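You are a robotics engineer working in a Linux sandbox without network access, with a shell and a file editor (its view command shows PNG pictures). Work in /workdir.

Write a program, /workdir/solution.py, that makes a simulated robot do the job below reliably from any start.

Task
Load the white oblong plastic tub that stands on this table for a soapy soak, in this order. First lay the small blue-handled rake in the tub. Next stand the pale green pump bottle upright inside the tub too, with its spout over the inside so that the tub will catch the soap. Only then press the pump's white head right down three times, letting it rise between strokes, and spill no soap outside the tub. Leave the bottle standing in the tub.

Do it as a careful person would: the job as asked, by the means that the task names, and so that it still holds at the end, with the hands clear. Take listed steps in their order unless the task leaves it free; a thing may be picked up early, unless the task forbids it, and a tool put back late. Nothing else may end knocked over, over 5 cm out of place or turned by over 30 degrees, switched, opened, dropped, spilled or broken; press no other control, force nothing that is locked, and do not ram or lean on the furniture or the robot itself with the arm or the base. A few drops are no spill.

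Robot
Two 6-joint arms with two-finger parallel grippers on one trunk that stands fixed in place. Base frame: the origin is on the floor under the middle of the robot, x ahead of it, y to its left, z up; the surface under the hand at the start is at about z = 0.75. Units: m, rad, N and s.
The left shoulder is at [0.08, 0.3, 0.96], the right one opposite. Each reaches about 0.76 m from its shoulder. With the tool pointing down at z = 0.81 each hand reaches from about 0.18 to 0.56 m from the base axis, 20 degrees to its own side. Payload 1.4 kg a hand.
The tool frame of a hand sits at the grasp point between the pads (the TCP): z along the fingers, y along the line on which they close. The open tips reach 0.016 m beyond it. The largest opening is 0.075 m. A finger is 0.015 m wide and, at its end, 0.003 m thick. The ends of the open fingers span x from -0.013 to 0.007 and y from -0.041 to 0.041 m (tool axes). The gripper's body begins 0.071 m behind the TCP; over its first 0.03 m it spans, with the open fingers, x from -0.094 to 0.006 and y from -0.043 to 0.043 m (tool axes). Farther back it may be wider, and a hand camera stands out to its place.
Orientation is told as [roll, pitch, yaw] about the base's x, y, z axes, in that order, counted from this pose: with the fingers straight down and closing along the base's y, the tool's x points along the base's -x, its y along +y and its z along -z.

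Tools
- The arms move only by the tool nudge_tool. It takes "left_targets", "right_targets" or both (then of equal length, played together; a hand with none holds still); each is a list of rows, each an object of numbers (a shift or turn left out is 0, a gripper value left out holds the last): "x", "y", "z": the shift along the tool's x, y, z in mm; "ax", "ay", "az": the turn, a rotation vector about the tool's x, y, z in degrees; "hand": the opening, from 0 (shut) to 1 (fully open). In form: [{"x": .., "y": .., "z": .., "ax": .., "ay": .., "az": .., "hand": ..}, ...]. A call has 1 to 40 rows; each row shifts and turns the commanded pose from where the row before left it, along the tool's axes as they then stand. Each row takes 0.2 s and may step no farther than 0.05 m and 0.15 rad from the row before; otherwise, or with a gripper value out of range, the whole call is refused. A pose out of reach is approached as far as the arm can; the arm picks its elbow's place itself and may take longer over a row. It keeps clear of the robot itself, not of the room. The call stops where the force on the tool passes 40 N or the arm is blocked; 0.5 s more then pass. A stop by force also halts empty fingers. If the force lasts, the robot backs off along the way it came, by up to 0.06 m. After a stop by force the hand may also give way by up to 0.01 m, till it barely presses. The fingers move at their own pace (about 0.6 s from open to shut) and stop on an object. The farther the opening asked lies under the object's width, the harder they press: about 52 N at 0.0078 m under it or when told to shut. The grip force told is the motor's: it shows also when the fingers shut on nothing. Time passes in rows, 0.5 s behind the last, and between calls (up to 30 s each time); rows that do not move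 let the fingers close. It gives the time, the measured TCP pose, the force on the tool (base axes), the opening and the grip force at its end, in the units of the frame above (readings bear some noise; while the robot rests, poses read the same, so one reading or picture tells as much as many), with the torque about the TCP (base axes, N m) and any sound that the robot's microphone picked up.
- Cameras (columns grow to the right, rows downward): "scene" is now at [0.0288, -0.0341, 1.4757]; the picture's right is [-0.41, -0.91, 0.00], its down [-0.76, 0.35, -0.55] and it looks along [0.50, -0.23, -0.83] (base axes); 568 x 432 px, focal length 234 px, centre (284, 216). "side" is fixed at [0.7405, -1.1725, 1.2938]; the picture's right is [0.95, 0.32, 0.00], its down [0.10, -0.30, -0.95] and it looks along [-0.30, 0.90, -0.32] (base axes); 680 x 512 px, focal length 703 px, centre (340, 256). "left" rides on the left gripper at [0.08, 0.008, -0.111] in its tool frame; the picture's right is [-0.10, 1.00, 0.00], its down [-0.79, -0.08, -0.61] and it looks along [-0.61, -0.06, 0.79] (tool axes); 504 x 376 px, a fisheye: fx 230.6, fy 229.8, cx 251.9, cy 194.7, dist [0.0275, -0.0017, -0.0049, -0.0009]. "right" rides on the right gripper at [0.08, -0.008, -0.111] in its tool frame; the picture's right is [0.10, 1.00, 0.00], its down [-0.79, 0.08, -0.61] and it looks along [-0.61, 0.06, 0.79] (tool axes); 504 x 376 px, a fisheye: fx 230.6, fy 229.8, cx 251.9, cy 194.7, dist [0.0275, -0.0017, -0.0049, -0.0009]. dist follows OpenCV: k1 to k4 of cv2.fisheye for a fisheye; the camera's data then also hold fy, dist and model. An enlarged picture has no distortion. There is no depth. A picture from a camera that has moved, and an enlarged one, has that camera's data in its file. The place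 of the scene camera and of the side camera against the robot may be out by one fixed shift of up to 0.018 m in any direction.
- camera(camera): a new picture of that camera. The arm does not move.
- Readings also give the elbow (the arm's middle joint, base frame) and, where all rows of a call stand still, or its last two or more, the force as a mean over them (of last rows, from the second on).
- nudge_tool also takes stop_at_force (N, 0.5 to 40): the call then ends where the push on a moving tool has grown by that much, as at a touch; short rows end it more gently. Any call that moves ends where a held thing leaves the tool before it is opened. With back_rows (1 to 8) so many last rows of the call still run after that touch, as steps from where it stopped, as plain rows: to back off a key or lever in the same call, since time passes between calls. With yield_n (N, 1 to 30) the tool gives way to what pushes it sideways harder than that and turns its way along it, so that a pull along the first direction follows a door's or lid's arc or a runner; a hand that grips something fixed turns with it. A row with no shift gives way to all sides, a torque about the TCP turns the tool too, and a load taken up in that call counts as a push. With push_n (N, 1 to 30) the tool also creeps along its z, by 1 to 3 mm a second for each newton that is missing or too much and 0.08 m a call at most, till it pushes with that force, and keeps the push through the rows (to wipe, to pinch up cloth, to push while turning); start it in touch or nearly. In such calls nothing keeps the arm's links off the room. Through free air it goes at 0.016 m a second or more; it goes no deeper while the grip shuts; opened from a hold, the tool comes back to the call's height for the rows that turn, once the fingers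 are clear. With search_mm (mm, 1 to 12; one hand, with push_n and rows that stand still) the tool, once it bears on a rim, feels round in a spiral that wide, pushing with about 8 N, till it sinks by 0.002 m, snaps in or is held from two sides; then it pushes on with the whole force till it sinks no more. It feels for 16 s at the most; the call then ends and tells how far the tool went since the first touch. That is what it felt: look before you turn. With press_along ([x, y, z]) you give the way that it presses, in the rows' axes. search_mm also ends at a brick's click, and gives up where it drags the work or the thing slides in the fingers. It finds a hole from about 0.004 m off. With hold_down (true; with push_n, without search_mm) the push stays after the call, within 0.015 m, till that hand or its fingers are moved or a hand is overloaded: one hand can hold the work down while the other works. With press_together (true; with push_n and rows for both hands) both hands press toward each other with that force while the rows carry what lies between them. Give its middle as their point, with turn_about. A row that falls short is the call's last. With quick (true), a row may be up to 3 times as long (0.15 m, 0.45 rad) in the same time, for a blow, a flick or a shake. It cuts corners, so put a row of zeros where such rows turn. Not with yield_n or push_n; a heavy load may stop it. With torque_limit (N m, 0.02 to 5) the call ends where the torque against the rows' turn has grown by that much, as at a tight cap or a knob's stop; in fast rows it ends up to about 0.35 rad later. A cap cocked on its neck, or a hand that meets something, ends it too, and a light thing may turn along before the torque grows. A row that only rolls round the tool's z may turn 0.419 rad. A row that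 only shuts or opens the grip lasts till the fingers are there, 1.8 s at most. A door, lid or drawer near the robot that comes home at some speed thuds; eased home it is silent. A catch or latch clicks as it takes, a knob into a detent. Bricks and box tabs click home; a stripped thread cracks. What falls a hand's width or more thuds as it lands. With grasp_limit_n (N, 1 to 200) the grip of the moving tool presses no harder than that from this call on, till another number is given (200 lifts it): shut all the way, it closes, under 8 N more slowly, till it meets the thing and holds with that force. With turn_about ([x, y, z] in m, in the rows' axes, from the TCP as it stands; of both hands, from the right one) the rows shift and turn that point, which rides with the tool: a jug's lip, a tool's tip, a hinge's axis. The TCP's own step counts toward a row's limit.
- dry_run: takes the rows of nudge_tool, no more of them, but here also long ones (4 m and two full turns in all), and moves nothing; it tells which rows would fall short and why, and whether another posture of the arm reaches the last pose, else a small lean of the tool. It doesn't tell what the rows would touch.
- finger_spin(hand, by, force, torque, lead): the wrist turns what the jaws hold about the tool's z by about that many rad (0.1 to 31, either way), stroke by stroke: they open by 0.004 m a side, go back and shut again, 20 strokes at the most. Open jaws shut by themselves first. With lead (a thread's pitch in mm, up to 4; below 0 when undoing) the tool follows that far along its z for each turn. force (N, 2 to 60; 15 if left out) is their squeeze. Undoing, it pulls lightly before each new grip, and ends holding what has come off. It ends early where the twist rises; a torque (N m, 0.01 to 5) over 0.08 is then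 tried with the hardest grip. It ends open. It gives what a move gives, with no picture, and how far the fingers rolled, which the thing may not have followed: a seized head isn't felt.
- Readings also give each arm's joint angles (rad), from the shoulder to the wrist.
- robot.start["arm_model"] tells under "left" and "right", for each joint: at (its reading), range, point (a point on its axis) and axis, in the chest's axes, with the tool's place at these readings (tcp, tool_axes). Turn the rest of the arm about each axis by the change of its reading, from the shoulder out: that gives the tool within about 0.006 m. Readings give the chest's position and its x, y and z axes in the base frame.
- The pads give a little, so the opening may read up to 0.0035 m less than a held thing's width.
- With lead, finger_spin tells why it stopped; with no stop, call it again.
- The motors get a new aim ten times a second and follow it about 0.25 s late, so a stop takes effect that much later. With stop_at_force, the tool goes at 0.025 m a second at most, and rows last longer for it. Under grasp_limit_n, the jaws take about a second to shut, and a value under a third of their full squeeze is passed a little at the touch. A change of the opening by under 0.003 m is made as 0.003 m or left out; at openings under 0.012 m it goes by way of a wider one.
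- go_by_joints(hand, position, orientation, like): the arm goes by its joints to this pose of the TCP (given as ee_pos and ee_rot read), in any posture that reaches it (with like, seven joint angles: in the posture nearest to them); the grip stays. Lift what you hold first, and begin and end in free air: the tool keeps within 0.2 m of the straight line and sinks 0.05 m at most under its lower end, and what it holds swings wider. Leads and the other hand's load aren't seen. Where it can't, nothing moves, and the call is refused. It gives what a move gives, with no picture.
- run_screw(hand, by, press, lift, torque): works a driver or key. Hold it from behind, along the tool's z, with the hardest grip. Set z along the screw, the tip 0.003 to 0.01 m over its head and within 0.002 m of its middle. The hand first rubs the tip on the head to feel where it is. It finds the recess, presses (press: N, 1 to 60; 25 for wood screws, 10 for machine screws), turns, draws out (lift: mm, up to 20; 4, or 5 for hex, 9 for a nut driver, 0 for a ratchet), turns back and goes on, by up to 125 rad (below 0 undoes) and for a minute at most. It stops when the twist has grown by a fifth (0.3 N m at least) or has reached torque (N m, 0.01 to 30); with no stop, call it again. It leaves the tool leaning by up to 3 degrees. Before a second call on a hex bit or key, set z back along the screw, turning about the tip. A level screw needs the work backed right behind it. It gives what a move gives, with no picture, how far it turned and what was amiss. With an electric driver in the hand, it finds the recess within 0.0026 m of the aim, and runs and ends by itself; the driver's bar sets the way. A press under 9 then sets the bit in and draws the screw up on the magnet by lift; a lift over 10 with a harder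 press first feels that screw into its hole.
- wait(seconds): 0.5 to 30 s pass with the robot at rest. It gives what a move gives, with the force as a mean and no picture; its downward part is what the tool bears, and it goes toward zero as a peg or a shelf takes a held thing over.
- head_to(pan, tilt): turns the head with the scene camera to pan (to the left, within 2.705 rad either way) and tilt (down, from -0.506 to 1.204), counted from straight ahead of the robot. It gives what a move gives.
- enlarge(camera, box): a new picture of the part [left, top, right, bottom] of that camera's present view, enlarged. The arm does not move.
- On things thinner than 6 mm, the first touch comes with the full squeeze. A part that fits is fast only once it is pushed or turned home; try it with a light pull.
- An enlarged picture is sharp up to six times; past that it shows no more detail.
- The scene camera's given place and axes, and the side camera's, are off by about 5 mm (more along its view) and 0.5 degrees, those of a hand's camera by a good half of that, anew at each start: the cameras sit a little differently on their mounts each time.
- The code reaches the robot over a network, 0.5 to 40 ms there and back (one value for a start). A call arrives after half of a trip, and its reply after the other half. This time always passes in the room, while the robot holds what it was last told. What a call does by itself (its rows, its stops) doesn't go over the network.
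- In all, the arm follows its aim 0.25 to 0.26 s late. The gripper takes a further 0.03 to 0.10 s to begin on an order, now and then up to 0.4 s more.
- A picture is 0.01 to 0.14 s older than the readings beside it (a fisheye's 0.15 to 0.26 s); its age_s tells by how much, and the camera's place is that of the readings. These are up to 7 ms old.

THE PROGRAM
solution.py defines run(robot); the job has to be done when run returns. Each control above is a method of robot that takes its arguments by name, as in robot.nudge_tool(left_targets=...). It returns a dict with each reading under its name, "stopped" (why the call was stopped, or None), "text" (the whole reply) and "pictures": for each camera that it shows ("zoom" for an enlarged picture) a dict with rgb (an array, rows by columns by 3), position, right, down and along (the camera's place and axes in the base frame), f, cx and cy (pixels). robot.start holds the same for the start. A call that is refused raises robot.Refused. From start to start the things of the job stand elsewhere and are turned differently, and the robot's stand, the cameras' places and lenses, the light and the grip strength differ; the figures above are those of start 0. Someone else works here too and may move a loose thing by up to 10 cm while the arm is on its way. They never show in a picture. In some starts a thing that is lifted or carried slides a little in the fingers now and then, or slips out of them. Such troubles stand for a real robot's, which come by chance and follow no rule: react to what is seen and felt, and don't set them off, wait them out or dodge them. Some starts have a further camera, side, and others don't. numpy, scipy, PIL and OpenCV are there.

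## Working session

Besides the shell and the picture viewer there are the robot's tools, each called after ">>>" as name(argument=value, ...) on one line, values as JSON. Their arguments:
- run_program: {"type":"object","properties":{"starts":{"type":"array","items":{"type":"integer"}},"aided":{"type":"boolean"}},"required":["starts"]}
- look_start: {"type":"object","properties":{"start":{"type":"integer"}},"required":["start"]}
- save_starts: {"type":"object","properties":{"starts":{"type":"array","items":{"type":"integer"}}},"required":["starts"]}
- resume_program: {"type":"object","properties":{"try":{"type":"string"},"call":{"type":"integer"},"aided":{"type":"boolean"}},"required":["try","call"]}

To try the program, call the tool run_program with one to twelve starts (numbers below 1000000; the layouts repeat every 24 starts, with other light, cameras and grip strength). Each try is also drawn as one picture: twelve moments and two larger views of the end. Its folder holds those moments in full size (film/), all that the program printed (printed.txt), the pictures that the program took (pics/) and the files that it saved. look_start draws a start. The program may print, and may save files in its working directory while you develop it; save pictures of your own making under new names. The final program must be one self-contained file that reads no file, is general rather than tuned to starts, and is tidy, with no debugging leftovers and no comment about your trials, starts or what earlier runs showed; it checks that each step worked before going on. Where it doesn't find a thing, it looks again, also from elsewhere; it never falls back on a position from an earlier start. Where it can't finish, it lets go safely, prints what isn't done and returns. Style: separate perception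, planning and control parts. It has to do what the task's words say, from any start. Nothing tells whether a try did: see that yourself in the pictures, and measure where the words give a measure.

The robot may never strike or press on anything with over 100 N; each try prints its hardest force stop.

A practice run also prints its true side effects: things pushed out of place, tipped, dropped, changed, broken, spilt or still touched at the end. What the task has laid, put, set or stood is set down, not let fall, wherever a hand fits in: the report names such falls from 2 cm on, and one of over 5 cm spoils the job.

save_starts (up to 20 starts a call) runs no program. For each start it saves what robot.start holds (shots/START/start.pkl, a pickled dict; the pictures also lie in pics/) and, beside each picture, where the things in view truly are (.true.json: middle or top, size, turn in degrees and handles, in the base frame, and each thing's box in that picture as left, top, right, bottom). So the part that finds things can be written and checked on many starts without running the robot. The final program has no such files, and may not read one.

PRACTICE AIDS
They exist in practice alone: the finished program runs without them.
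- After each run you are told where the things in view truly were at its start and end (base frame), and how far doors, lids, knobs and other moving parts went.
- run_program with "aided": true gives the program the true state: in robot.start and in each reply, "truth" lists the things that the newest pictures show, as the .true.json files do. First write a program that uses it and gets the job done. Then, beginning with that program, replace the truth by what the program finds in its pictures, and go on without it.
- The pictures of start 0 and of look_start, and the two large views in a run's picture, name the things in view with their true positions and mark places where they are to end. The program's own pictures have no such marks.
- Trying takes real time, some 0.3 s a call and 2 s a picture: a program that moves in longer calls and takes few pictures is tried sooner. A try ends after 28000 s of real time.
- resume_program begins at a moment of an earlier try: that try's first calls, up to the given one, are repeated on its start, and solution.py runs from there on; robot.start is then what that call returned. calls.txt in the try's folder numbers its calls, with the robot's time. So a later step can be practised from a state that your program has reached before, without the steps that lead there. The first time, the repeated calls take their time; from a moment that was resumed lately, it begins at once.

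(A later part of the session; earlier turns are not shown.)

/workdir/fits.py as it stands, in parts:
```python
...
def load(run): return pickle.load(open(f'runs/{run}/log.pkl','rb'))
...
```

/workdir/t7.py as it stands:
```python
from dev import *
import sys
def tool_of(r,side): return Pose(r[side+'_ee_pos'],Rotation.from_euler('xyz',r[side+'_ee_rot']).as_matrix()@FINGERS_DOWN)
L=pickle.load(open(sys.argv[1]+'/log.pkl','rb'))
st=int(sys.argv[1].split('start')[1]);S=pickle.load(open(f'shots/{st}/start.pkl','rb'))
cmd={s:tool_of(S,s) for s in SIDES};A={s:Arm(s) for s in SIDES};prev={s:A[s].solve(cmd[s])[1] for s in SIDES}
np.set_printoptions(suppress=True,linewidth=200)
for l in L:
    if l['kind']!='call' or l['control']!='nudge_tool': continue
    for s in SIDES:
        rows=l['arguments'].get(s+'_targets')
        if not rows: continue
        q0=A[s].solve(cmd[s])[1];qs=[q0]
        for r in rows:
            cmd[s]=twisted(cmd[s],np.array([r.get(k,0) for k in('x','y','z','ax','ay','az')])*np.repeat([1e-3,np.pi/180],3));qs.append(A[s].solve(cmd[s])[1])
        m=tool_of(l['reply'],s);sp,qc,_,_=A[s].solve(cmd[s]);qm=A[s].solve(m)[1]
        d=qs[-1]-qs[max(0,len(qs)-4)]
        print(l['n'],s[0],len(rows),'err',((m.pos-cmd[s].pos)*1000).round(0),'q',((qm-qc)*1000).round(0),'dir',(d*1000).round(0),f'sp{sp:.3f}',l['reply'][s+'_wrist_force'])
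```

View /workdir/v/a.png

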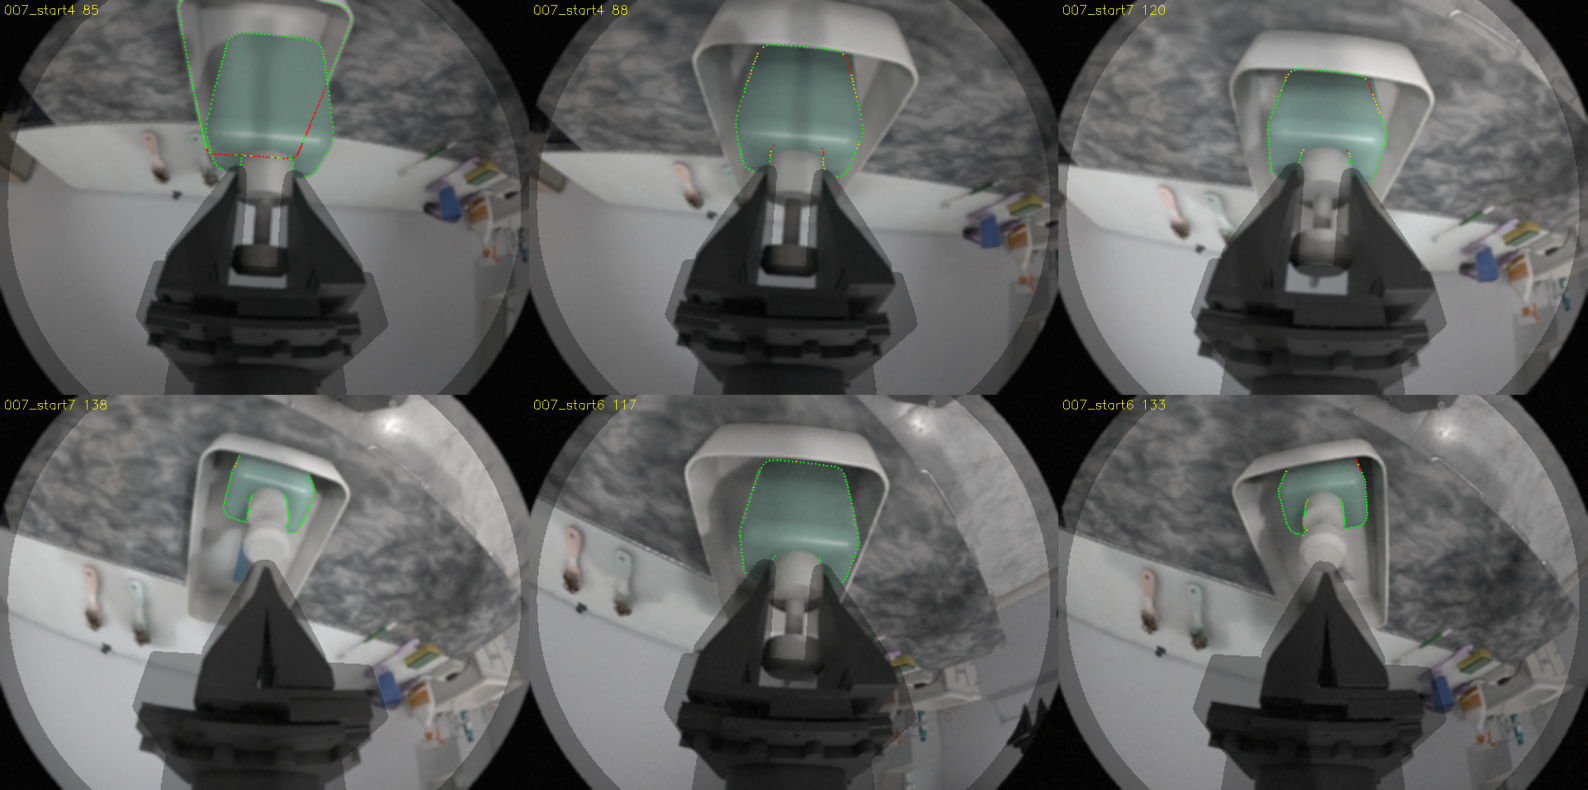

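```bash
cd /workdir; python t7.py runs/007_start7 | awk '$1>=50 && $1<=128' | cut -c1-150; python - <<'E'
import pickle,glob,collections
c=collections.Counter()
for f in glob.glob('/workdir/runs/007*/log.pkl'):
    for l in pickle.load(open(f,'rb')):
        if l['kind']=='call':
            for k in l['reply']:
                if not k.startswith(('left_','right_')): c[k]+=1
print(c)
E
```

```text
50 r 4 err [ 3. -1.  5.] q [-5. -6. -9. 12. -2. -3.] dir [  3.  44.  17. -65.  -2.   5.] sp0.089 [-0.7, -1.6, 1.3]
51 r 2 err [4. 2. 8.] q [ -2. -13.  -5.   1.  -5.  -2.] dir [  5.   7.   7. -12.   2.   3.] sp0.090 [0.3, 0.8, 2.0]
52 r 2 err [3. 1. 6.] q [ -1. -13.   1.  -1.  -4.  -1.] dir [-3.  7. -4. 11.  3. -1.] sp0.089 [-0.8, -1.8, 0.7]
53 r 2 err [2. 1. 6.] q [ -1. -13.   1.  -0.  -4.   0.] dir [0. 0. 0. 0. 0. 0.] sp0.089 [-2.6, -2.5, 1.2]
54 r 5 err [ -2.  -3. -11.] q [-1. 21.  3. -0. -0. -2.] dir [ -1. -40. -27.  59.  -2.   0.] sp0.083 [-0.2, -1.0, -2.4]
55 r 2 err [ -2.  -3. -11.] q [-1. 21.  4. -3. -1. -2.] dir [  1. -22.   1.   0.   0.   2.] sp0.083 [1.6, 0.8, -2.1]
57 r 27 err [-2.  1.  3.] q [  2. -14.  12.  -5.   4.  -6.] dir [  -1.  150. -179.   29.    1.   -1.] sp0.111 [-5.5, -1.2, 0.2]
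59 r 2 err [3. 1. 3.] q [ 2. -1. -6. -4. -5. -6.] dir [-25. -13.  27.  -4.  42.   5.] sp0.115 [1.6, 0.8, -0.5]
60 r 7 err [ 3. -0.  8.] q [ -1. -14.  -9.  11.  -4.  -5.] dir [ -0.  51.  27. -78.   0.   0.] sp0.134 [-1.8, 0.2, 3.2]
62 r 12 err [12.  3. 23.] q [ -1. -43.  -7.  -8.   3.  -5.] dir [-0. 17.  1.  3. -0.  1.] sp0.137 [-4.2, -1.0, 7.0]
63 r 2 err [14.  3. 25.] q [ -1. -45. -11.  -6.   4.  -4.] dir [0. 0. 0. 0. 0. 0.] sp0.137 [-0.9, 0.4, -0.3]
64 r 9 err [-8. -2. -8.] q [  -2.  -40.  116. -114.    6.   -7.] dir [ -0. -39. -45.  59.  -0.   0.] sp0.116 [-0.4, -0.6, -2.7]
66 r 20 err [ -9.  -5. -18.] q [ -57.  -33.  109. -102.   59.  -48.] dir [-184.   56.  -67.   87.    1.  -18.] sp0.126 [-1.5, 3.6, -2.7]
73 l 2 err [ 2. -2. -1.] q [-6.  7. -5.  6. -2. -3.] dir [0. 0. 0. 0. 0. 0.] sp0.133 [-0.7, -1.4, -1.7]
74 l 20 err [-2.  4.  1.] q [  5. -18.  24.  -5.   3.  -1.] dir [ -19.  188. -187.   -3.   -3.    6.] sp0.041 [-5.3, 3.7, -1.6]
76 l 2 err [-1.  5.  3.] q [  8. -17.  18.  -2.  -2.   6.] dir [ -8.   6.   4. -11.  -1.  -7.] sp0.041 [-3.4, 1.7, -0.9]
77 l 5 err [2. 4. 7.] q [  9. -19.   6.   1.  -5.  10.] dir [ -6.  39.  23. -63.   2.  -5.] sp0.047 [0.8, -0.7, 1.7]
79 l 4 err [2. 2. 9.] q [  7. -14.  -8.  11.  -6.   7.] dir [ -6.  39.  11. -52.   1.  -5.] sp0.050 [0.0, 1.2, 0.9]
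80 l 2 err [2. 1. 9.] q [  5. -16.  -5.   9.  -4.   7.] dir [ -8.  14.   7. -10.   5.  -8.] sp0.050 [-0.5, 1.0, 0.9]
81 l 2 err [1. 2. 8.] q [  5. -19.   6.   0.  -4.   5.] dir [0. 0. 0. 0. 0. 0.] sp0.050 [1.2, 0.4, 1.5]
82 l 6 err [ -8.   6. -22.] q [ 2. 26. 32.  6.  2. -1.] dir [  2. -12. -70.  61.  -3.   2.] sp0.035 [-0.2, 1.5, -3.9]
83 l 2 err [ -7.   7. -24.] q [ 4. 33. 26. 11.  0.  2.] dir [ -2. -10. -19.   5.   0.   1.] sp0.033 [0.4, -0.1, -6.1]
85 l 13 err [ -2.   4. -13.] q [ 0. 32.  1.  8. 12. -2.] dir [  1. -12.  17.  82. -26. 241.] sp0.092 [7.7, -4.0, -3.0]
87 l 2 err [ -3.   4. -12.] q [ 3. 29.  4. 10.  5.  4.] dir [ -2.  -2.  17. -25.   8.   1.] sp0.095 [4.3, -2.3, -3.6]
88 l 3 err [-3.  4. -6.] q [ 2. 14.  1. 14.  5.  3.] dir [ -0.  14.  59. -74.  -0.   0.] sp0.104 [2.8, -1.5, -2.3]
90 l 10 err [ 1. -0. 14.] q [  4. -25. -20.  32.  -8.   6.] dir [  0.  15.  15. -14.   3.   0.] sp0.116 [3.6, -0.3, 9.0]
91 l 2 err [ 1. -1. 15.] q [  3. -26. -22.  35.  -8.   6.] dir [0. 0. 0. 0. 0. 0.] sp0.116 [-0.5, 0.8, 0.2]
92 l 8 err [-1.  0. -4.] q [-2. 14. -5.  8.  3. -4.] dir [ 20. -11. -83.  90.  -4.  21.] sp0.080 [-0.7, -1.5, -0.8]
94 l 24 err [ 2.  2. -0.] q [  2.  15. -15.   5.  -4.   9.] dir [ 124.   -4.    4.   11.   31. -129.] sp0.138 [2.8, 1.1, 0.8]
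101 r 2 err [ -9.  -6. -17.] q [-60. -27. 101. -97.  61. -48.] dir [0. 0. 0. 0. 0. 0.] sp0.126 [-0.7, 0.6, -0.8]
102 r 25 err [-14.  -5.  -2.] q [  26. -123.  213. -148.  -31.   11.] dir [   2.  260. -362.  102.   -1.    2.] sp0.045 [-3.7, -5.7, -2.2]
104 r 2 err [-13.  -6.  -3.] q [  25. -109.  191. -127.  -37.   11.] dir [ -2. -11.  15. -17.   7.  -6.] sp0.047 [-4.0, -5.2, -1.1]
105 r 5 err [-10.  -2.   1.] q [  23.  -93.  158. -120.  -34.    7.] dir [  3.  39.  25. -65.  -1.   3.] sp0.054 [-0.4, -0.9, 1.1]
107 r 4 err [-8. -3.  2.] q [  19.  -86.  148. -115.  -29.   -2.] dir [  5.  42.   9. -52.  -5.  12.] sp0.056 [-0.1, -1.3, 1.6]
108 r 2 err [-10.  -4.  -3.] q [  22. -110.  212. -156.  -37.   -2.] dir [ -17.  101. -176.  129.   28.   -1.] sp0.037 [-4.0, -3.7, -0.7]
109 r 2 err [-8. -5.  0.] q [  19. -111.  203. -146.  -39.   -4.] dir [ -5.  15. -46.  32.   9.   2.] sp0.033 [-5.3, -5.5, -2.2]
110 r 2 err [-6. -4.  2.] q [  18. -102.  177. -127.  -41.   -4.] dir [  4.  -8.  24. -17.   2.   3.] sp0.035 [-1.7, -1.7, 0.4]
111 r 2 err [-6. -4.  2.] q [  17. -105.  185. -138.  -38.   -3.] dir [0. 0. 0. 0. 0. 0.] sp0.035 [2.0, 2.9, 2.8]
112 r 5 err [-15. -10. -26.] q [  20.  -71.  215. -132.  -33.   -0.] dir [  9. -59.   3.   5. -18.  -2.] sp0.037 [3.5, 4.5, -2.4]
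113 r 3 err [-16. -11. -14.] q [  25. -148.  316. -180.  -45.    2.] dir [ -20.  128. -283.  188.   32.   -3.] sp0.015 [-5.0, -4.5, -5.8]
114 r 2 err [-16. -11. -17.] q [  23. -139.  312. -173.  -42.    3.] dir [ -3.  45. -40.  18.  11.   0.] sp0.012 [-4.6, -6.3, -5.9]
116 r 22 err [-21.  -7. -20.] q [ -2. -73. 159. -74.   5. -15.] dir [ -22.  -18.  140. -122.   -6.   12.] sp0.120 [3.4, 1.7, -2.1]
118 r 2 err [-21.  -7. -17.] q [ -3. -93. 172. -88.   3.  -9.] dir [ -6.  22. -15.  24.   6.  -6.] sp0.118 [-2.8, 0.0, -4.6]
119 r 7 err [-16.  -6. -13.] q [ -1. -60. 128. -81.   0.  -9.] dir [ -0.  21.  76. -97.   0.   0.] sp0.163 [-0.8, -0.1, -2.0]
121 r 10 err [-3. -2. 10.] q [   2. -103.  102.  -93.  -11.   -2.] dir [ -3.  44. -25.  29.   6.  -3.] sp0.144 [-5.0, -1.0, 7.2]
122 r 2 err [-3. -2. 11.] q [   3. -105.  101.  -89.  -11.   -2.] dir [0. 0. 0. 0. 0. 0.] sp0.144 [0.3, 0.2, -0.2]
123 r 7 err [-11.  -4. -13.] q [   0.  -80.  150. -112.   -4.   -6.] dir [  4. -47. -56.  89.  -0.   4.] sp0.122 [-0.1, -0.4, -2.4]
125 r 15 err [-10.  -5. -19.] q [ -58.  -31.  110. -102.   58.  -50.] dir [-183.   26.  -29.   13.    5.  -28.] sp0.126 [-1.8, 1.7, -1.6]
Counter({'stopped': 893, 'text': 893, 'truth': 893, 'time_s': 455, 'chest position': 455, 'chest axes': 455, 'head pan, tilt': 455, "right joints allow a turn about the tool's z of": 258, 'taken': 240, "left joints allow a turn about the tool's z of": 185, '4.85 times; it has an f, cx and cy of its own': 11, '6.31 times; it has an f, cx and cy of its own': 10, '2.67 times; it has an f, cx and cy of its own': 10, '2.64 times; it has an f, cx and cy of its own': 10, '3.64 times; it has an f, cx and cy of its own': 10, '2.96 times; it has an f, cx and cy of its own': 10, '2.93 times; it has an f, cx and cy of its own': 10, '4.37 times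; it has an f, cx and cy of its own': 10, '4.58 times; it has an f, cx and cy of its own': 7, '3.12 times; it has an f, cx and cy of its own': 6, '4.51 times; it has an f, cx and cy of its own': 6, '2.76 times; it has an f, cx and cy of its own': 6, '2.73 times; it has an f, cx and cy of its own': 6, '3.92 times; it has an f, cx and cy of its own': 6, '2.45 times; it has an f, cx and cy of its own': 6, '3.53 times; it has an f, cx and cy of its own': 6, '5.68 times; it has an f, cx and cy of its own': 5, '3.14 times; it has an f, cx and cy of its own': 5, '5.98 times; it has an f, cx and cy of its own': 5, '5.62 times; it has an f, cx and cy of its own': 5, '3.25 times; it has an f, cx and cy of its own': 5, '3.23 times; it has an f, cx and cy of its own': 5, '2.44 times; it has an f, cx and cy of its own': 5, '6.45 times; it has an f, cx and cy of its own': 4, '5.26 times; it has an f, cx and cy of its own': 4, '5.46 times; it has an f, cx and cy of its own': 3, '6.61 times; it has an f, cx and cy of its own': 3, 'heard': 2, '5.12 times; it has an f, cx and cy of its own': 2, '4.90 times; it has an f, cx and cy of its own': 2, '5.92 times; it has an f, cx and cy of its own': 2, '4.27 times; it has an f, cx and cy of its own': 2, '3.09 times; it has an f, cx and cy of its own': 1, '5.86 times; it has an f, cx and cy of its own': 1, '5.16 times; it has an f, cx and cy of its own': 1, '5.80 times; it has an f, cx and cy of its own': 1, '4.73 times; it has an f, cx and cy of its own': 1, '4.54 times; it has an f, cx and cy of its own': 1, '6.18 times; it has an f, cx and cy of its own': 1, '2.43 times; it has an f, cx and cy of its own': 1, '4.62 times; it has an f, cx and cy of its own': 1, 'right hand out of reach, approached as far as the arm can': 1, '4.30 times; it has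 an f, cx and cy of its own': 1, '5.21 times; it has an f, cx and cy of its own': 1})
```

```bash
cd /workdir; python - <<'E'
import pickle,glob,collections
for f in glob.glob('/workdir/runs/007*/log.pkl'):
    for l in pickle.load(open(f,'rb')):
        if l['kind']=='call':
            for k in l['reply']:
                if 'out of reach' in k: print(f,l['n'],k,l['reply'][k],l['reply']['right_joint angles'],l['reply']['right_ee_pos'],l['reply']['right_ee_rot'],l['reply']['text'][-400:])
L=pickle.load(open('/workdir/runs/007_start7/log.pkl','rb'))
for l in L:
    if l['kind']=='call' and l['n'] in(57,60,62,63,64): print(l['n'],l['reply']['right_joint angles'],l['reply']['right_ee_pos'],l['reply']['right_ee_rot'])
import numpy as np
S=pickle.load(open('/workdir/shots/7/start.pkl','rb'));print([j['range'] for j in S['arm_model']['right']['joints']] if 'joints' in S['arm_model']['right'] else S['arm_model']['right'])
E
```

```text
/workdir/runs/007_start7/log.pkl 63 right hand out of reach, approached as far as the arm can row 1 (row 1: the arm can't take that pose from this posture; short by 0.0 m and 0.052 rad) [0.248, 0.742, 0.0, 1.719, 0.103, 1.616, 0.089] [0.5396, -0.1825, 0.7772] [0.014, -0.58, 0.141] , 1.616, 0.089]
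right_elbow: [0.252, -0.2509, 1.1549]
right hand out of reach, approached as far as the arm can: row 1 (row 1: the arm can't take that pose from this posture; short by 0.0 m and 0.052 rad)
right joints allow a turn about the tool's z of: [1.92, -2.094]
chest position: [0.0001, -0.0, 0.9601]
chest axes: [[1.0, 0.0, 0.0], [0.0, 1.0, 0.0], [0.0, 0.0, 1.0]]
head pan, tilt: [0.0, 1.049]
57 [0.276, 0.565, 0.0, 1.588, 0.337, 1.655, 0.075] [0.5532, -0.1714, 0.8807] [-0.028, -0.656, 0.183]
60 [0.248, 0.688, 0.0, 1.703, 0.106, 1.623, 0.08] [0.5534, -0.1799, 0.8077] [0.009, -0.647, 0.149]
62 [0.248, 0.744, 0.0, 1.721, 0.105, 1.616, 0.089] [0.538, -0.1829, 0.775] [0.012, -0.575, 0.143]
63 [0.248, 0.742, 0.0, 1.719, 0.103, 1.616, 0.089] [0.5396, -0.1825, 0.7772] [0.014, -0.58, 0.141]
64 [0.248, 0.548, 0.0, 1.726, 0.211, 1.616, 0.087] [0.5408, -0.1826, 0.8555] [0.023, -0.656, 0.138]
{'at': [0.00454, 0.4667, 0.0, 1.62979, 1.04074, 1.57743, -0.00436], 'range': [[-2.58309, 3.01942], [-1.53589, 2.05949], [0.0, 0.0], [0.03491, 3.05433], [-1.53589, 1.53589], [0.03491, 3.10669], [-2.05949, 2.05949]], 'point': [[0.06, -0.3, -0.0409], [0.08, -0.2999, 0.0], [0.08, -0.2999, 0.0], [0.1988, -0.2993, 0.2358], [0.4408, -0.2982, 0.1647], [0.4806, -0.2981, 0.0909], [0.4413, -0.2985, 0.0554]], 'axis': [[0.0, 0.0, 1.0], [-0.0046, 1.0, 0.0], [0.0, 0.0, 0.0], [-0.0046, 1.0, 0.0], [-0.0046, 1.0, 0.0], [-1.0, -0.0046, -0.0044], [0.0045, -0.0066, -1.0]], 'slides': [False, False, False, False, False, False, False], 'tcp': [0.3979, -0.2997, -0.0757], 'tool_axes': [[-1.0, -0.009, -0.0044], [-0.009, 0.9999, -0.0067], [0.0045, -0.0066, -1.0]]}
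```

```bash
cd /workdir && ls && wc -l src/*.py && cat src/a_geometry.py
```

```text
an1.pkl
an1.py
build.py
dev.py
fits.py
mont.py
nt.sh
pics
runs
shots
solution.py
src
start0
summ.py
t1.py
t2.py
t3.py
t4.py
t5.py
t6.py
t7.py
t8.py
tools.py
v
  385 src/a_geometry.py
  511 src/b_perception.py
   40 src/base0.py
  247 src/c_planning.py
   28 src/cam0.py
  154 src/d_control.py
  187 src/e_job.py
   29 src/exp1.py
   22 src/z_debug.py
 1603 total
"""Lay the rake in the tub, stand the pump bottle in it, and pump soap three times.

The head camera maps the marbled table top and finds the things on it. Each hand camera
locates itself in that map by the marbling, which removes the errors of the arm's readings.
"""
import copy
from dataclasses import dataclass

import cv2
import numpy as np
from scipy.spatial.transform import Rotation

SIDES = ("left", "right")
TABLE_Z = 0.75
UP = np.array([0.0, 0.0, 1.0])


# ======================================================================================
# Geometry
# ======================================================================================

def unit(v):
    return v / np.maximum(np.linalg.norm(v, axis=-1, keepdims=True), 1e-12)


def wrap(angle):
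    return (angle + np.pi) % (2 * np.pi) - np.pi


def turn(vector):
    """Rotation matrices of rotation vectors."""
    vector = np.array(vector, float)
    return Rotation.from_rotvec(vector.reshape(-1, 3)).as_matrix().reshape(vector.shape + (3,))


def turn_vector(rot):
    return Rotation.from_matrix(rot).as_rotvec()


def yaw_turn(angle):
    return turn(np.multiply.outer(angle, UP))


class Pose:
    """A rigid placement, or an array of them."""

    def __init__(self, pos=(0.0, 0.0, 0.0), rot=np.eye(3)):
        pos, rot = np.asarray(pos, float), np.asarray(rot, float)
        shape = np.broadcast_shapes(pos.shape[:-1], rot.shape[:-2])
        self.pos = np.broadcast_to(pos, shape + (3,))
        self.rot = np.broadcast_to(rot, shape + (3, 3))

    @staticmethod
    def level(x, y, z, yaw):
        return Pose(np.stack(np.broadcast_arrays(x, y, z), -1), yaw_turn(yaw))

    def __matmul__(self, other):
        return Pose(self.pos + (self.rot @ other.pos[..., None])[..., 0], self.rot @ other.rot)

    def __getitem__(self, index):
        return Pose(self.pos[index], self.rot[index])

    def __len__(self):
        return len(self.pos)

    @staticmethod
    def joined(*arrays):
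        return Pose(np.concatenate([a.pos for a in arrays]), np.concatenate([a.rot for a in arrays]))

    def inverse(self):
        back = np.swapaxes(self.rot, -1, -2)
        return Pose(-(back @ self.pos[..., None])[..., 0], back)

    def place(self, points):
        """Local points (n, 3) in the outer frame."""
        return points @ np.swapaxes(self.rot, -1, -2) + self.pos[..., None, :]

    def local(self, points):
        return (points - self.pos[..., None, :]) @ self.rot

    def shifted(self, by):
        return Pose(self.pos + by, self.rot)

    def towards(self, other, share):
        """The poses at these shares of the straight way to another pose."""
        share = np.asarray(share, float)[..., None]
        swing = turn_vector(self.rot.T @ other.rot)
        return Pose(self.pos + share * (other.pos - self.pos), self.rot @ turn(share * swing))

    def distance(self, other):
        return np.linalg.norm(self.pos - other.pos, axis=-1)

    def angle(self, other):
        trace = np.einsum("...ij,...ij->...", self.rot, other.rot)
        return np.arccos(np.clip((trace - 1) / 2, -1, 1))

    @property
    def yaw(self):
        return np.arctan2(self.rot[..., 1, 0], self.rot[..., 0, 0])

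    @property
    def tilt(self):
        return np.arccos(np.clip(self.rot[..., 2, 2], -1, 1))


FINGERS_DOWN = np.diag([-1.0, 1.0, -1.0])


def tool_turn(heading, lean):
    """The tool pointing down, its camera side away from heading, the tips leaning to heading."""
    return yaw_turn(heading) @ turn(np.multiply.outer(lean, [0.0, -1.0, 0.0])) @ FINGERS_DOWN


def grid(*axes):
    """All combinations of the axes' values, as one flat array for each axis."""
    return [a.ravel() for a in np.meshgrid(*axes, indexing="ij")]


def box_distance(points, half, radius=0.0):
    """Signed distance to a centred box with rounded edges, in two or three dimensions."""
    beyond = np.abs(points) - (np.asarray(half) - radius)
    return np.linalg.norm(np.maximum(beyond, 0), axis=-1) + np.minimum(beyond.max(-1), 0) - radius


def rod_distance(points, a, b, radius):
    a, b = np.asarray(a), np.asarray(b)
    share = np.clip((points - a) @ (b - a) / np.sum((b - a) ** 2), 0, 1)
    return np.linalg.norm(points - a - share[..., None] * (b - a), axis=-1) - radius


def upright_distance(flat_distance, z, low, high):
    """Signed distance to a flat shape that is drawn out from low to high."""
    beyond = np.stack([flat_distance, np.maximum(low - z, z - high)], -1)
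    return np.linalg.norm(np.maximum(beyond, 0), axis=-1) + np.minimum(beyond.max(-1), 0)


def rounded_outline(half, radius, spacing):
    """Evenly spaced points of a rounded rectangle, with their outward normals."""
    angle = np.repeat(np.arange(4), 9) * np.pi / 2 + np.tile(np.linspace(0, np.pi / 2, 9), 4)
    corner = np.repeat([[1, 1], [-1, 1], [-1, -1], [1, -1]], 9, 0) * (np.asarray(half) - radius)
    ring = corner + radius * np.stack([np.cos(angle), np.sin(angle)], -1)
    points, along = resample(ring, spacing)
    return points, np.stack([along[:, 1], -along[:, 0]], -1)


def resample(ring, spacing, measured=None):
    """Evenly spaced points of a closed polygon, with its direction at each."""
    measured = ring if measured is None else measured
    steps = np.linalg.norm(np.roll(measured, -1, 0) - measured, axis=1)
    ends = np.cumsum(steps)
    at = np.arange(spacing / 2, ends[-1], spacing)
    index = np.searchsorted(ends, at)
    edge = (np.roll(ring, -1, 0) - ring)[index]
    share = 1 - (ends[index] - at) / steps[index]
    return ring[index] + share[:, None] * edge, unit(edge)


def at_height(flat, z):
    return np.column_stack([flat, np.full(len(flat), z)])


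def rounded_box(half, radius, centre, edge_radius=None):
    """Surface points of a box with rounded upright edges and rounded top and bottom edges."""
    edge_radius = radius if edge_radius is None else edge_radius
    sx, sy, sz, around, over = grid([-1, 1], [-1, 1], [-1, 1], np.linspace(0, np.pi / 2, 6),
                                    np.linspace(0, np.pi / 2, 5))
    out = radius - edge_radius * (1 - np.cos(over))
    return np.stack([sx * (half[0] - radius + out * np.cos(around)),
                     sy * (half[1] - radius + out * np.sin(around)),
                     sz * (half[2] - edge_radius * (1 - np.sin(over)))], -1) + centre


def rings(*radius_and_z):
    angle = np.linspace(0, 2 * np.pi, 28, endpoint=False)
    return np.concatenate([np.stack([r * np.cos(angle), r * np.sin(angle), np.full(28, z)], -1)
                           for r, z in radius_and_z])


# ======================================================================================
# Shapes, each in a frame of its own that has its origin on the surface it rests on
# ======================================================================================

class Tub:
    """x runs along the tub."""
    HALF = np.array([0.135, 0.075])
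    CORNER = 0.018
    WALL = 0.0026
    HEIGHT = 0.075
    FLOOR = 0.004
    FLOOR_HALF = np.array([0.127, 0.067])

    @classmethod
    def inside(cls, points):
        """How far points lie within the rim, seen from above."""
        return -box_distance(points[..., :2], cls.HALF - cls.WALL, cls.CORNER - cls.WALL)

    @classmethod
    def distance(cls, points):
        """Distance to the walls."""
        flat = np.abs(cls.inside(points) + cls.WALL / 2) - cls.WALL
        return upright_distance(flat, points[..., 2], 0.0, cls.HEIGHT)


class Bottle:
    """x runs along the spout."""
    HALF = np.array([0.0277, 0.0376, 0.051])
    CORNER = 0.012
    EDGE = 0.010
    NECK = 0.016
    COLLAR_TOP = 0.127
    HEAD_BOTTOM = 0.155
    TOP = 0.171
    STROKE = 0.013
    SPOUT = np.array([[0.0, 0.0, 0.162], [0.068, 0.0, 0.158]])
    SPOUT_RADIUS = 0.004
    NOZZLE = np.array([0.068, 0.0, 0.144])

    BODY = rounded_box(HALF, CORNER, HALF[2] * UP, EDGE)
    COLLAR = rings((NECK, 2 * HALF[2]), (NECK, COLLAR_TOP))
    HEAD = rings((NECK - 0.0005, HEAD_BOTTOM), (NECK, TOP - 0.005), (0.0125, TOP))
    FOOTPRINT = at_height(rounded_outline(HALF[:2], CORNER, 0.012)[0], 0.0)
    PROBES = np.concatenate([FOOTPRINT, FOOTPRINT + 0.06 * UP, np.linspace(*SPOUT, 5)])
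    HEIGHT = TOP

    @classmethod
    def body_distance(cls, points):
        return box_distance(points - cls.HALF[2] * UP, cls.HALF, cls.EDGE)

    @classmethod
    def spout_distance(cls, points):
        return np.minimum(rod_distance(points, *cls.SPOUT, cls.SPOUT_RADIUS),
                          rod_distance(points, cls.SPOUT[1], cls.NOZZLE, cls.SPOUT_RADIUS))

    @classmethod
    def neck_distance(cls, points):
        out, z = np.linalg.norm(points[..., :2], axis=-1), points[..., 2]
        return np.minimum.reduce([
            upright_distance(out - cls.NECK, z, cls.HALF[2], cls.COLLAR_TOP),
            upright_distance(out - 0.005, z, cls.HALF[2], cls.TOP),
            upright_distance(out - cls.NECK, z, cls.HEAD_BOTTOM, cls.TOP)])

    @classmethod
    def distance(cls, points):
        return np.minimum.reduce([cls.body_distance(points), cls.neck_distance(points),
                                  cls.spout_distance(points)])


class Rake:
    """The origin is under the middle of the handle; x runs to the tines."""
    HALF = np.array([0.040, 0.009, 0.0065])
    EDGE = 0.004
    TINES_END = 0.082
    TINES_HALF_WIDTH = 0.019
    HEIGHT = 2 * HALF[2]

    BODY = rounded_box(HALF, EDGE, HALF[2] * UP)
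    FLANK = np.linspace([-HALF[0], HALF[1], 0.0], [TINES_END, TINES_HALF_WIDTH, 0.0], 9)
    FOOTPRINT = np.concatenate([FLANK, FLANK * [1, -1, 1]])
    PROBES = FOOTPRINT

    @classmethod
    def half_width(cls, x):
        return np.interp(x, [cls.HALF[0], cls.TINES_END], [cls.HALF[1], cls.TINES_HALF_WIDTH])

    @classmethod
    def distance(cls, points):
        x, y, z = np.moveaxis(points, -1, 0)
        across = np.abs(y) - cls.half_width(x)
        flat = upright_distance(across, x, -cls.HALF[0], cls.TINES_END)
        return upright_distance(flat, z, 0.0, cls.HEIGHT)


class Hand:
    """In the tool frame. A finger is a plate; its profile is given in x and z."""
    OPENING = 0.075
    TIP = 0.016
    PALM = -0.052
    BLADE = np.array([[0.007, 0.016], [-0.006, 0.016], [-0.049, -0.025], [-0.049, PALM],
                      [0.007, PALM]])
    TAIL = np.array([[-0.049, -0.025], [-0.093, -0.040], [-0.093, PALM], [-0.049, PALM]])
    CAMERA = np.array([0.087, 0.0, -0.120])
    WRIST = np.array([-0.044, 0.0, -0.1663])

    @classmethod
    def finger(cls, profile, sign, gap):
        """Points on both faces of a finger, at these places of its profile."""
        x, z = profile.T
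        thickness = np.interp(z, [-0.043, -0.010, cls.TIP], [0.022, 0.008, 0.003])
        return np.concatenate([np.stack([x, sign * (gap / 2 + t), z], -1)
                               for t in (0 * thickness, thickness)])

    @classmethod
    def palm(cls, gap, xs=(-0.094, 0.006), shares=(-1, 1)):
        half = max(0.043, gap / 2 + 0.022)
        return np.stack(grid(xs, half * np.array(shares), [cls.PALM, -0.075]), -1)

    @classmethod
    def probes(cls, gap):
        """Balls that cover the hand, as rows of x, y, z and radius."""
        profile = np.concatenate([cls.BLADE[:2], resample(cls.BLADE, 0.012)[0],
                                  resample(cls.TAIL, 0.016)[0]])
        points = np.concatenate([cls.finger(profile, -1, gap), cls.finger(profile, 1, gap),
                                 cls.palm(gap, np.linspace(-0.094, 0.006, 5), np.linspace(-1, 1, 7))])
        balls = [[*cls.CAMERA, 0.03], [cls.WRIST[0], 0.0, -0.11, 0.04], [*cls.WRIST, 0.045]]
        return np.concatenate([at_height(points, 0.0), balls])


class Beam:
    """The beam that bears the arms, in the base frame."""
    HEIGHT = 0.89

    @classmethod
    def distance(cls, points):
        return upright_distance(points[..., 0] - 0.15, points[..., 2], 0.0, cls.HEIGHT)


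class Arm:
    """Kinematics of one arm, and how the tool truly lies against its readings."""
    UPPER, FORE, LINK, SHOULDER_OUT, CRANK = 0.264, 0.2522, 0.074, 0.02, 0.2403
    LIMITS = np.array([[-1.7, 1.7], [-1.535, 2.059], [0.035, 3.054], [-1.535, 1.535],
                       [-1.535, 1.535], [-2.059, 2.059]])
    STIFFNESS = np.array([80.0, 80.0, 80.0, 10.0, 10.0, 10.0])

    def __init__(self, side):
        self.sign = 1 if side == "left" else -1
        self.base = np.array([0.06, 0.3 * self.sign, 0.96])
        self.error = Pose()

    def as_true(self, read):
        return Pose(read.pos + self.error.pos, read.rot @ self.error.rot)

    def as_read(self, tool):
        return Pose(tool.pos - self.error.pos, tool.rot @ self.error.rot.T)

    def calibrate(self, read, tool):
        self.error = Pose(tool.pos - read.pos, read.rot.T @ tool.rot)

    def solve(self, tool):
        """For tool poses: the spare reach, the joints' angles, and each joint's place and axis."""
        tool = self.as_read(tool)
        wrist = (tool @ Pose(Hand.WRIST)).pos
        out = unit((wrist - self.base) * [1, 1, 0])
        aside = np.cross(UP, out)
        fingers = tool.rot[..., 2]
        swing = np.sum(fingers * aside, -1)
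        link = unit(fingers - swing[..., None] * aside)
        hinge = np.cross(link, aside)
        shoulder = self.base + self.SHOULDER_OUT * out
        forearm_end = wrist - self.LINK * link
        ahead, up = np.sum((forearm_end - shoulder) * out, -1), (forearm_end - shoulder)[..., 2]
        span = np.hypot(ahead, up)
        bend = np.arccos(np.clip((span ** 2 - self.UPPER ** 2 - self.FORE ** 2)
                                 / (2 * self.UPPER * self.FORE), -1, 1))
        rise = np.arctan2(up, ahead) + np.arctan2(self.FORE * np.sin(bend),
                                                  self.UPPER + self.FORE * np.cos(bend))
        elbow = shoulder + self.UPPER * (np.cos(rise)[..., None] * out + np.sin(rise)[..., None] * UP)
        link_rise = np.arctan2(np.sum(link * out, -1), -link[..., 2]) - np.pi / 2
        roll = np.arctan2(np.sum(tool.rot[..., 1] * hinge, -1), -np.sum(tool.rot[..., 0] * hinge, -1))
        angles = np.stack([np.arctan2(out[..., 1], out[..., 0]), np.pi / 2 - rise, bend + self.CRANK,
                           rise - bend - link_rise - self.CRANK, np.arcsin(swing), roll], -1)
        places = np.stack([np.broadcast_to(self.base, wrist.shape), shoulder, elbow, forearm_end,
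                           wrist, wrist], -2)
        axes = np.stack([np.broadcast_to(UP, wrist.shape), aside, aside, aside, hinge, fingers], -2)
        return self.UPPER + self.FORE - span, angles, places, axes

    def braced(self, tool, force):
        """What to command so that the soft joints hold the tool there under an upward force."""
        _, _, places, axes = self.solve(tool)
        read = self.as_read(tool)
        shifts = np.cross(axes, read.pos[..., None, :] - places)
        give = np.asarray(force)[..., None, None] * shifts[..., 2:] / self.STIFFNESS[:, None]
        return Pose(read.pos - np.sum(give * shifts, -2), turn(-np.sum(give * axes, -2)) @ read.rot)

    def polar(self, tool):
        """A pose as bearing, radius, height, heading against the bearing, and the turn left over."""
        x, y, _ = tool.pos - self.base
        bearing, heading = np.arctan2(y, x), np.arctan2(-tool.rot[0, 1], tool.rot[1, 1])
        rest = turn_vector(yaw_turn(-heading) @ tool.rot @ FINGERS_DOWN)
        return np.array([bearing, np.hypot(x, y), tool.pos[2], wrap(heading - bearing), *rest])

    def from_polar(self, values):
        bearing, radius, z, heading = np.moveaxis(values[..., :4], -1, 0)
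        level = Pose.level(self.base[0] + radius * np.cos(bearing),
                           self.base[1] + radius * np.sin(bearing), z, bearing + heading)
        return level @ Pose(rot=turn(values[..., 4:]) @ FINGERS_DOWN)
```

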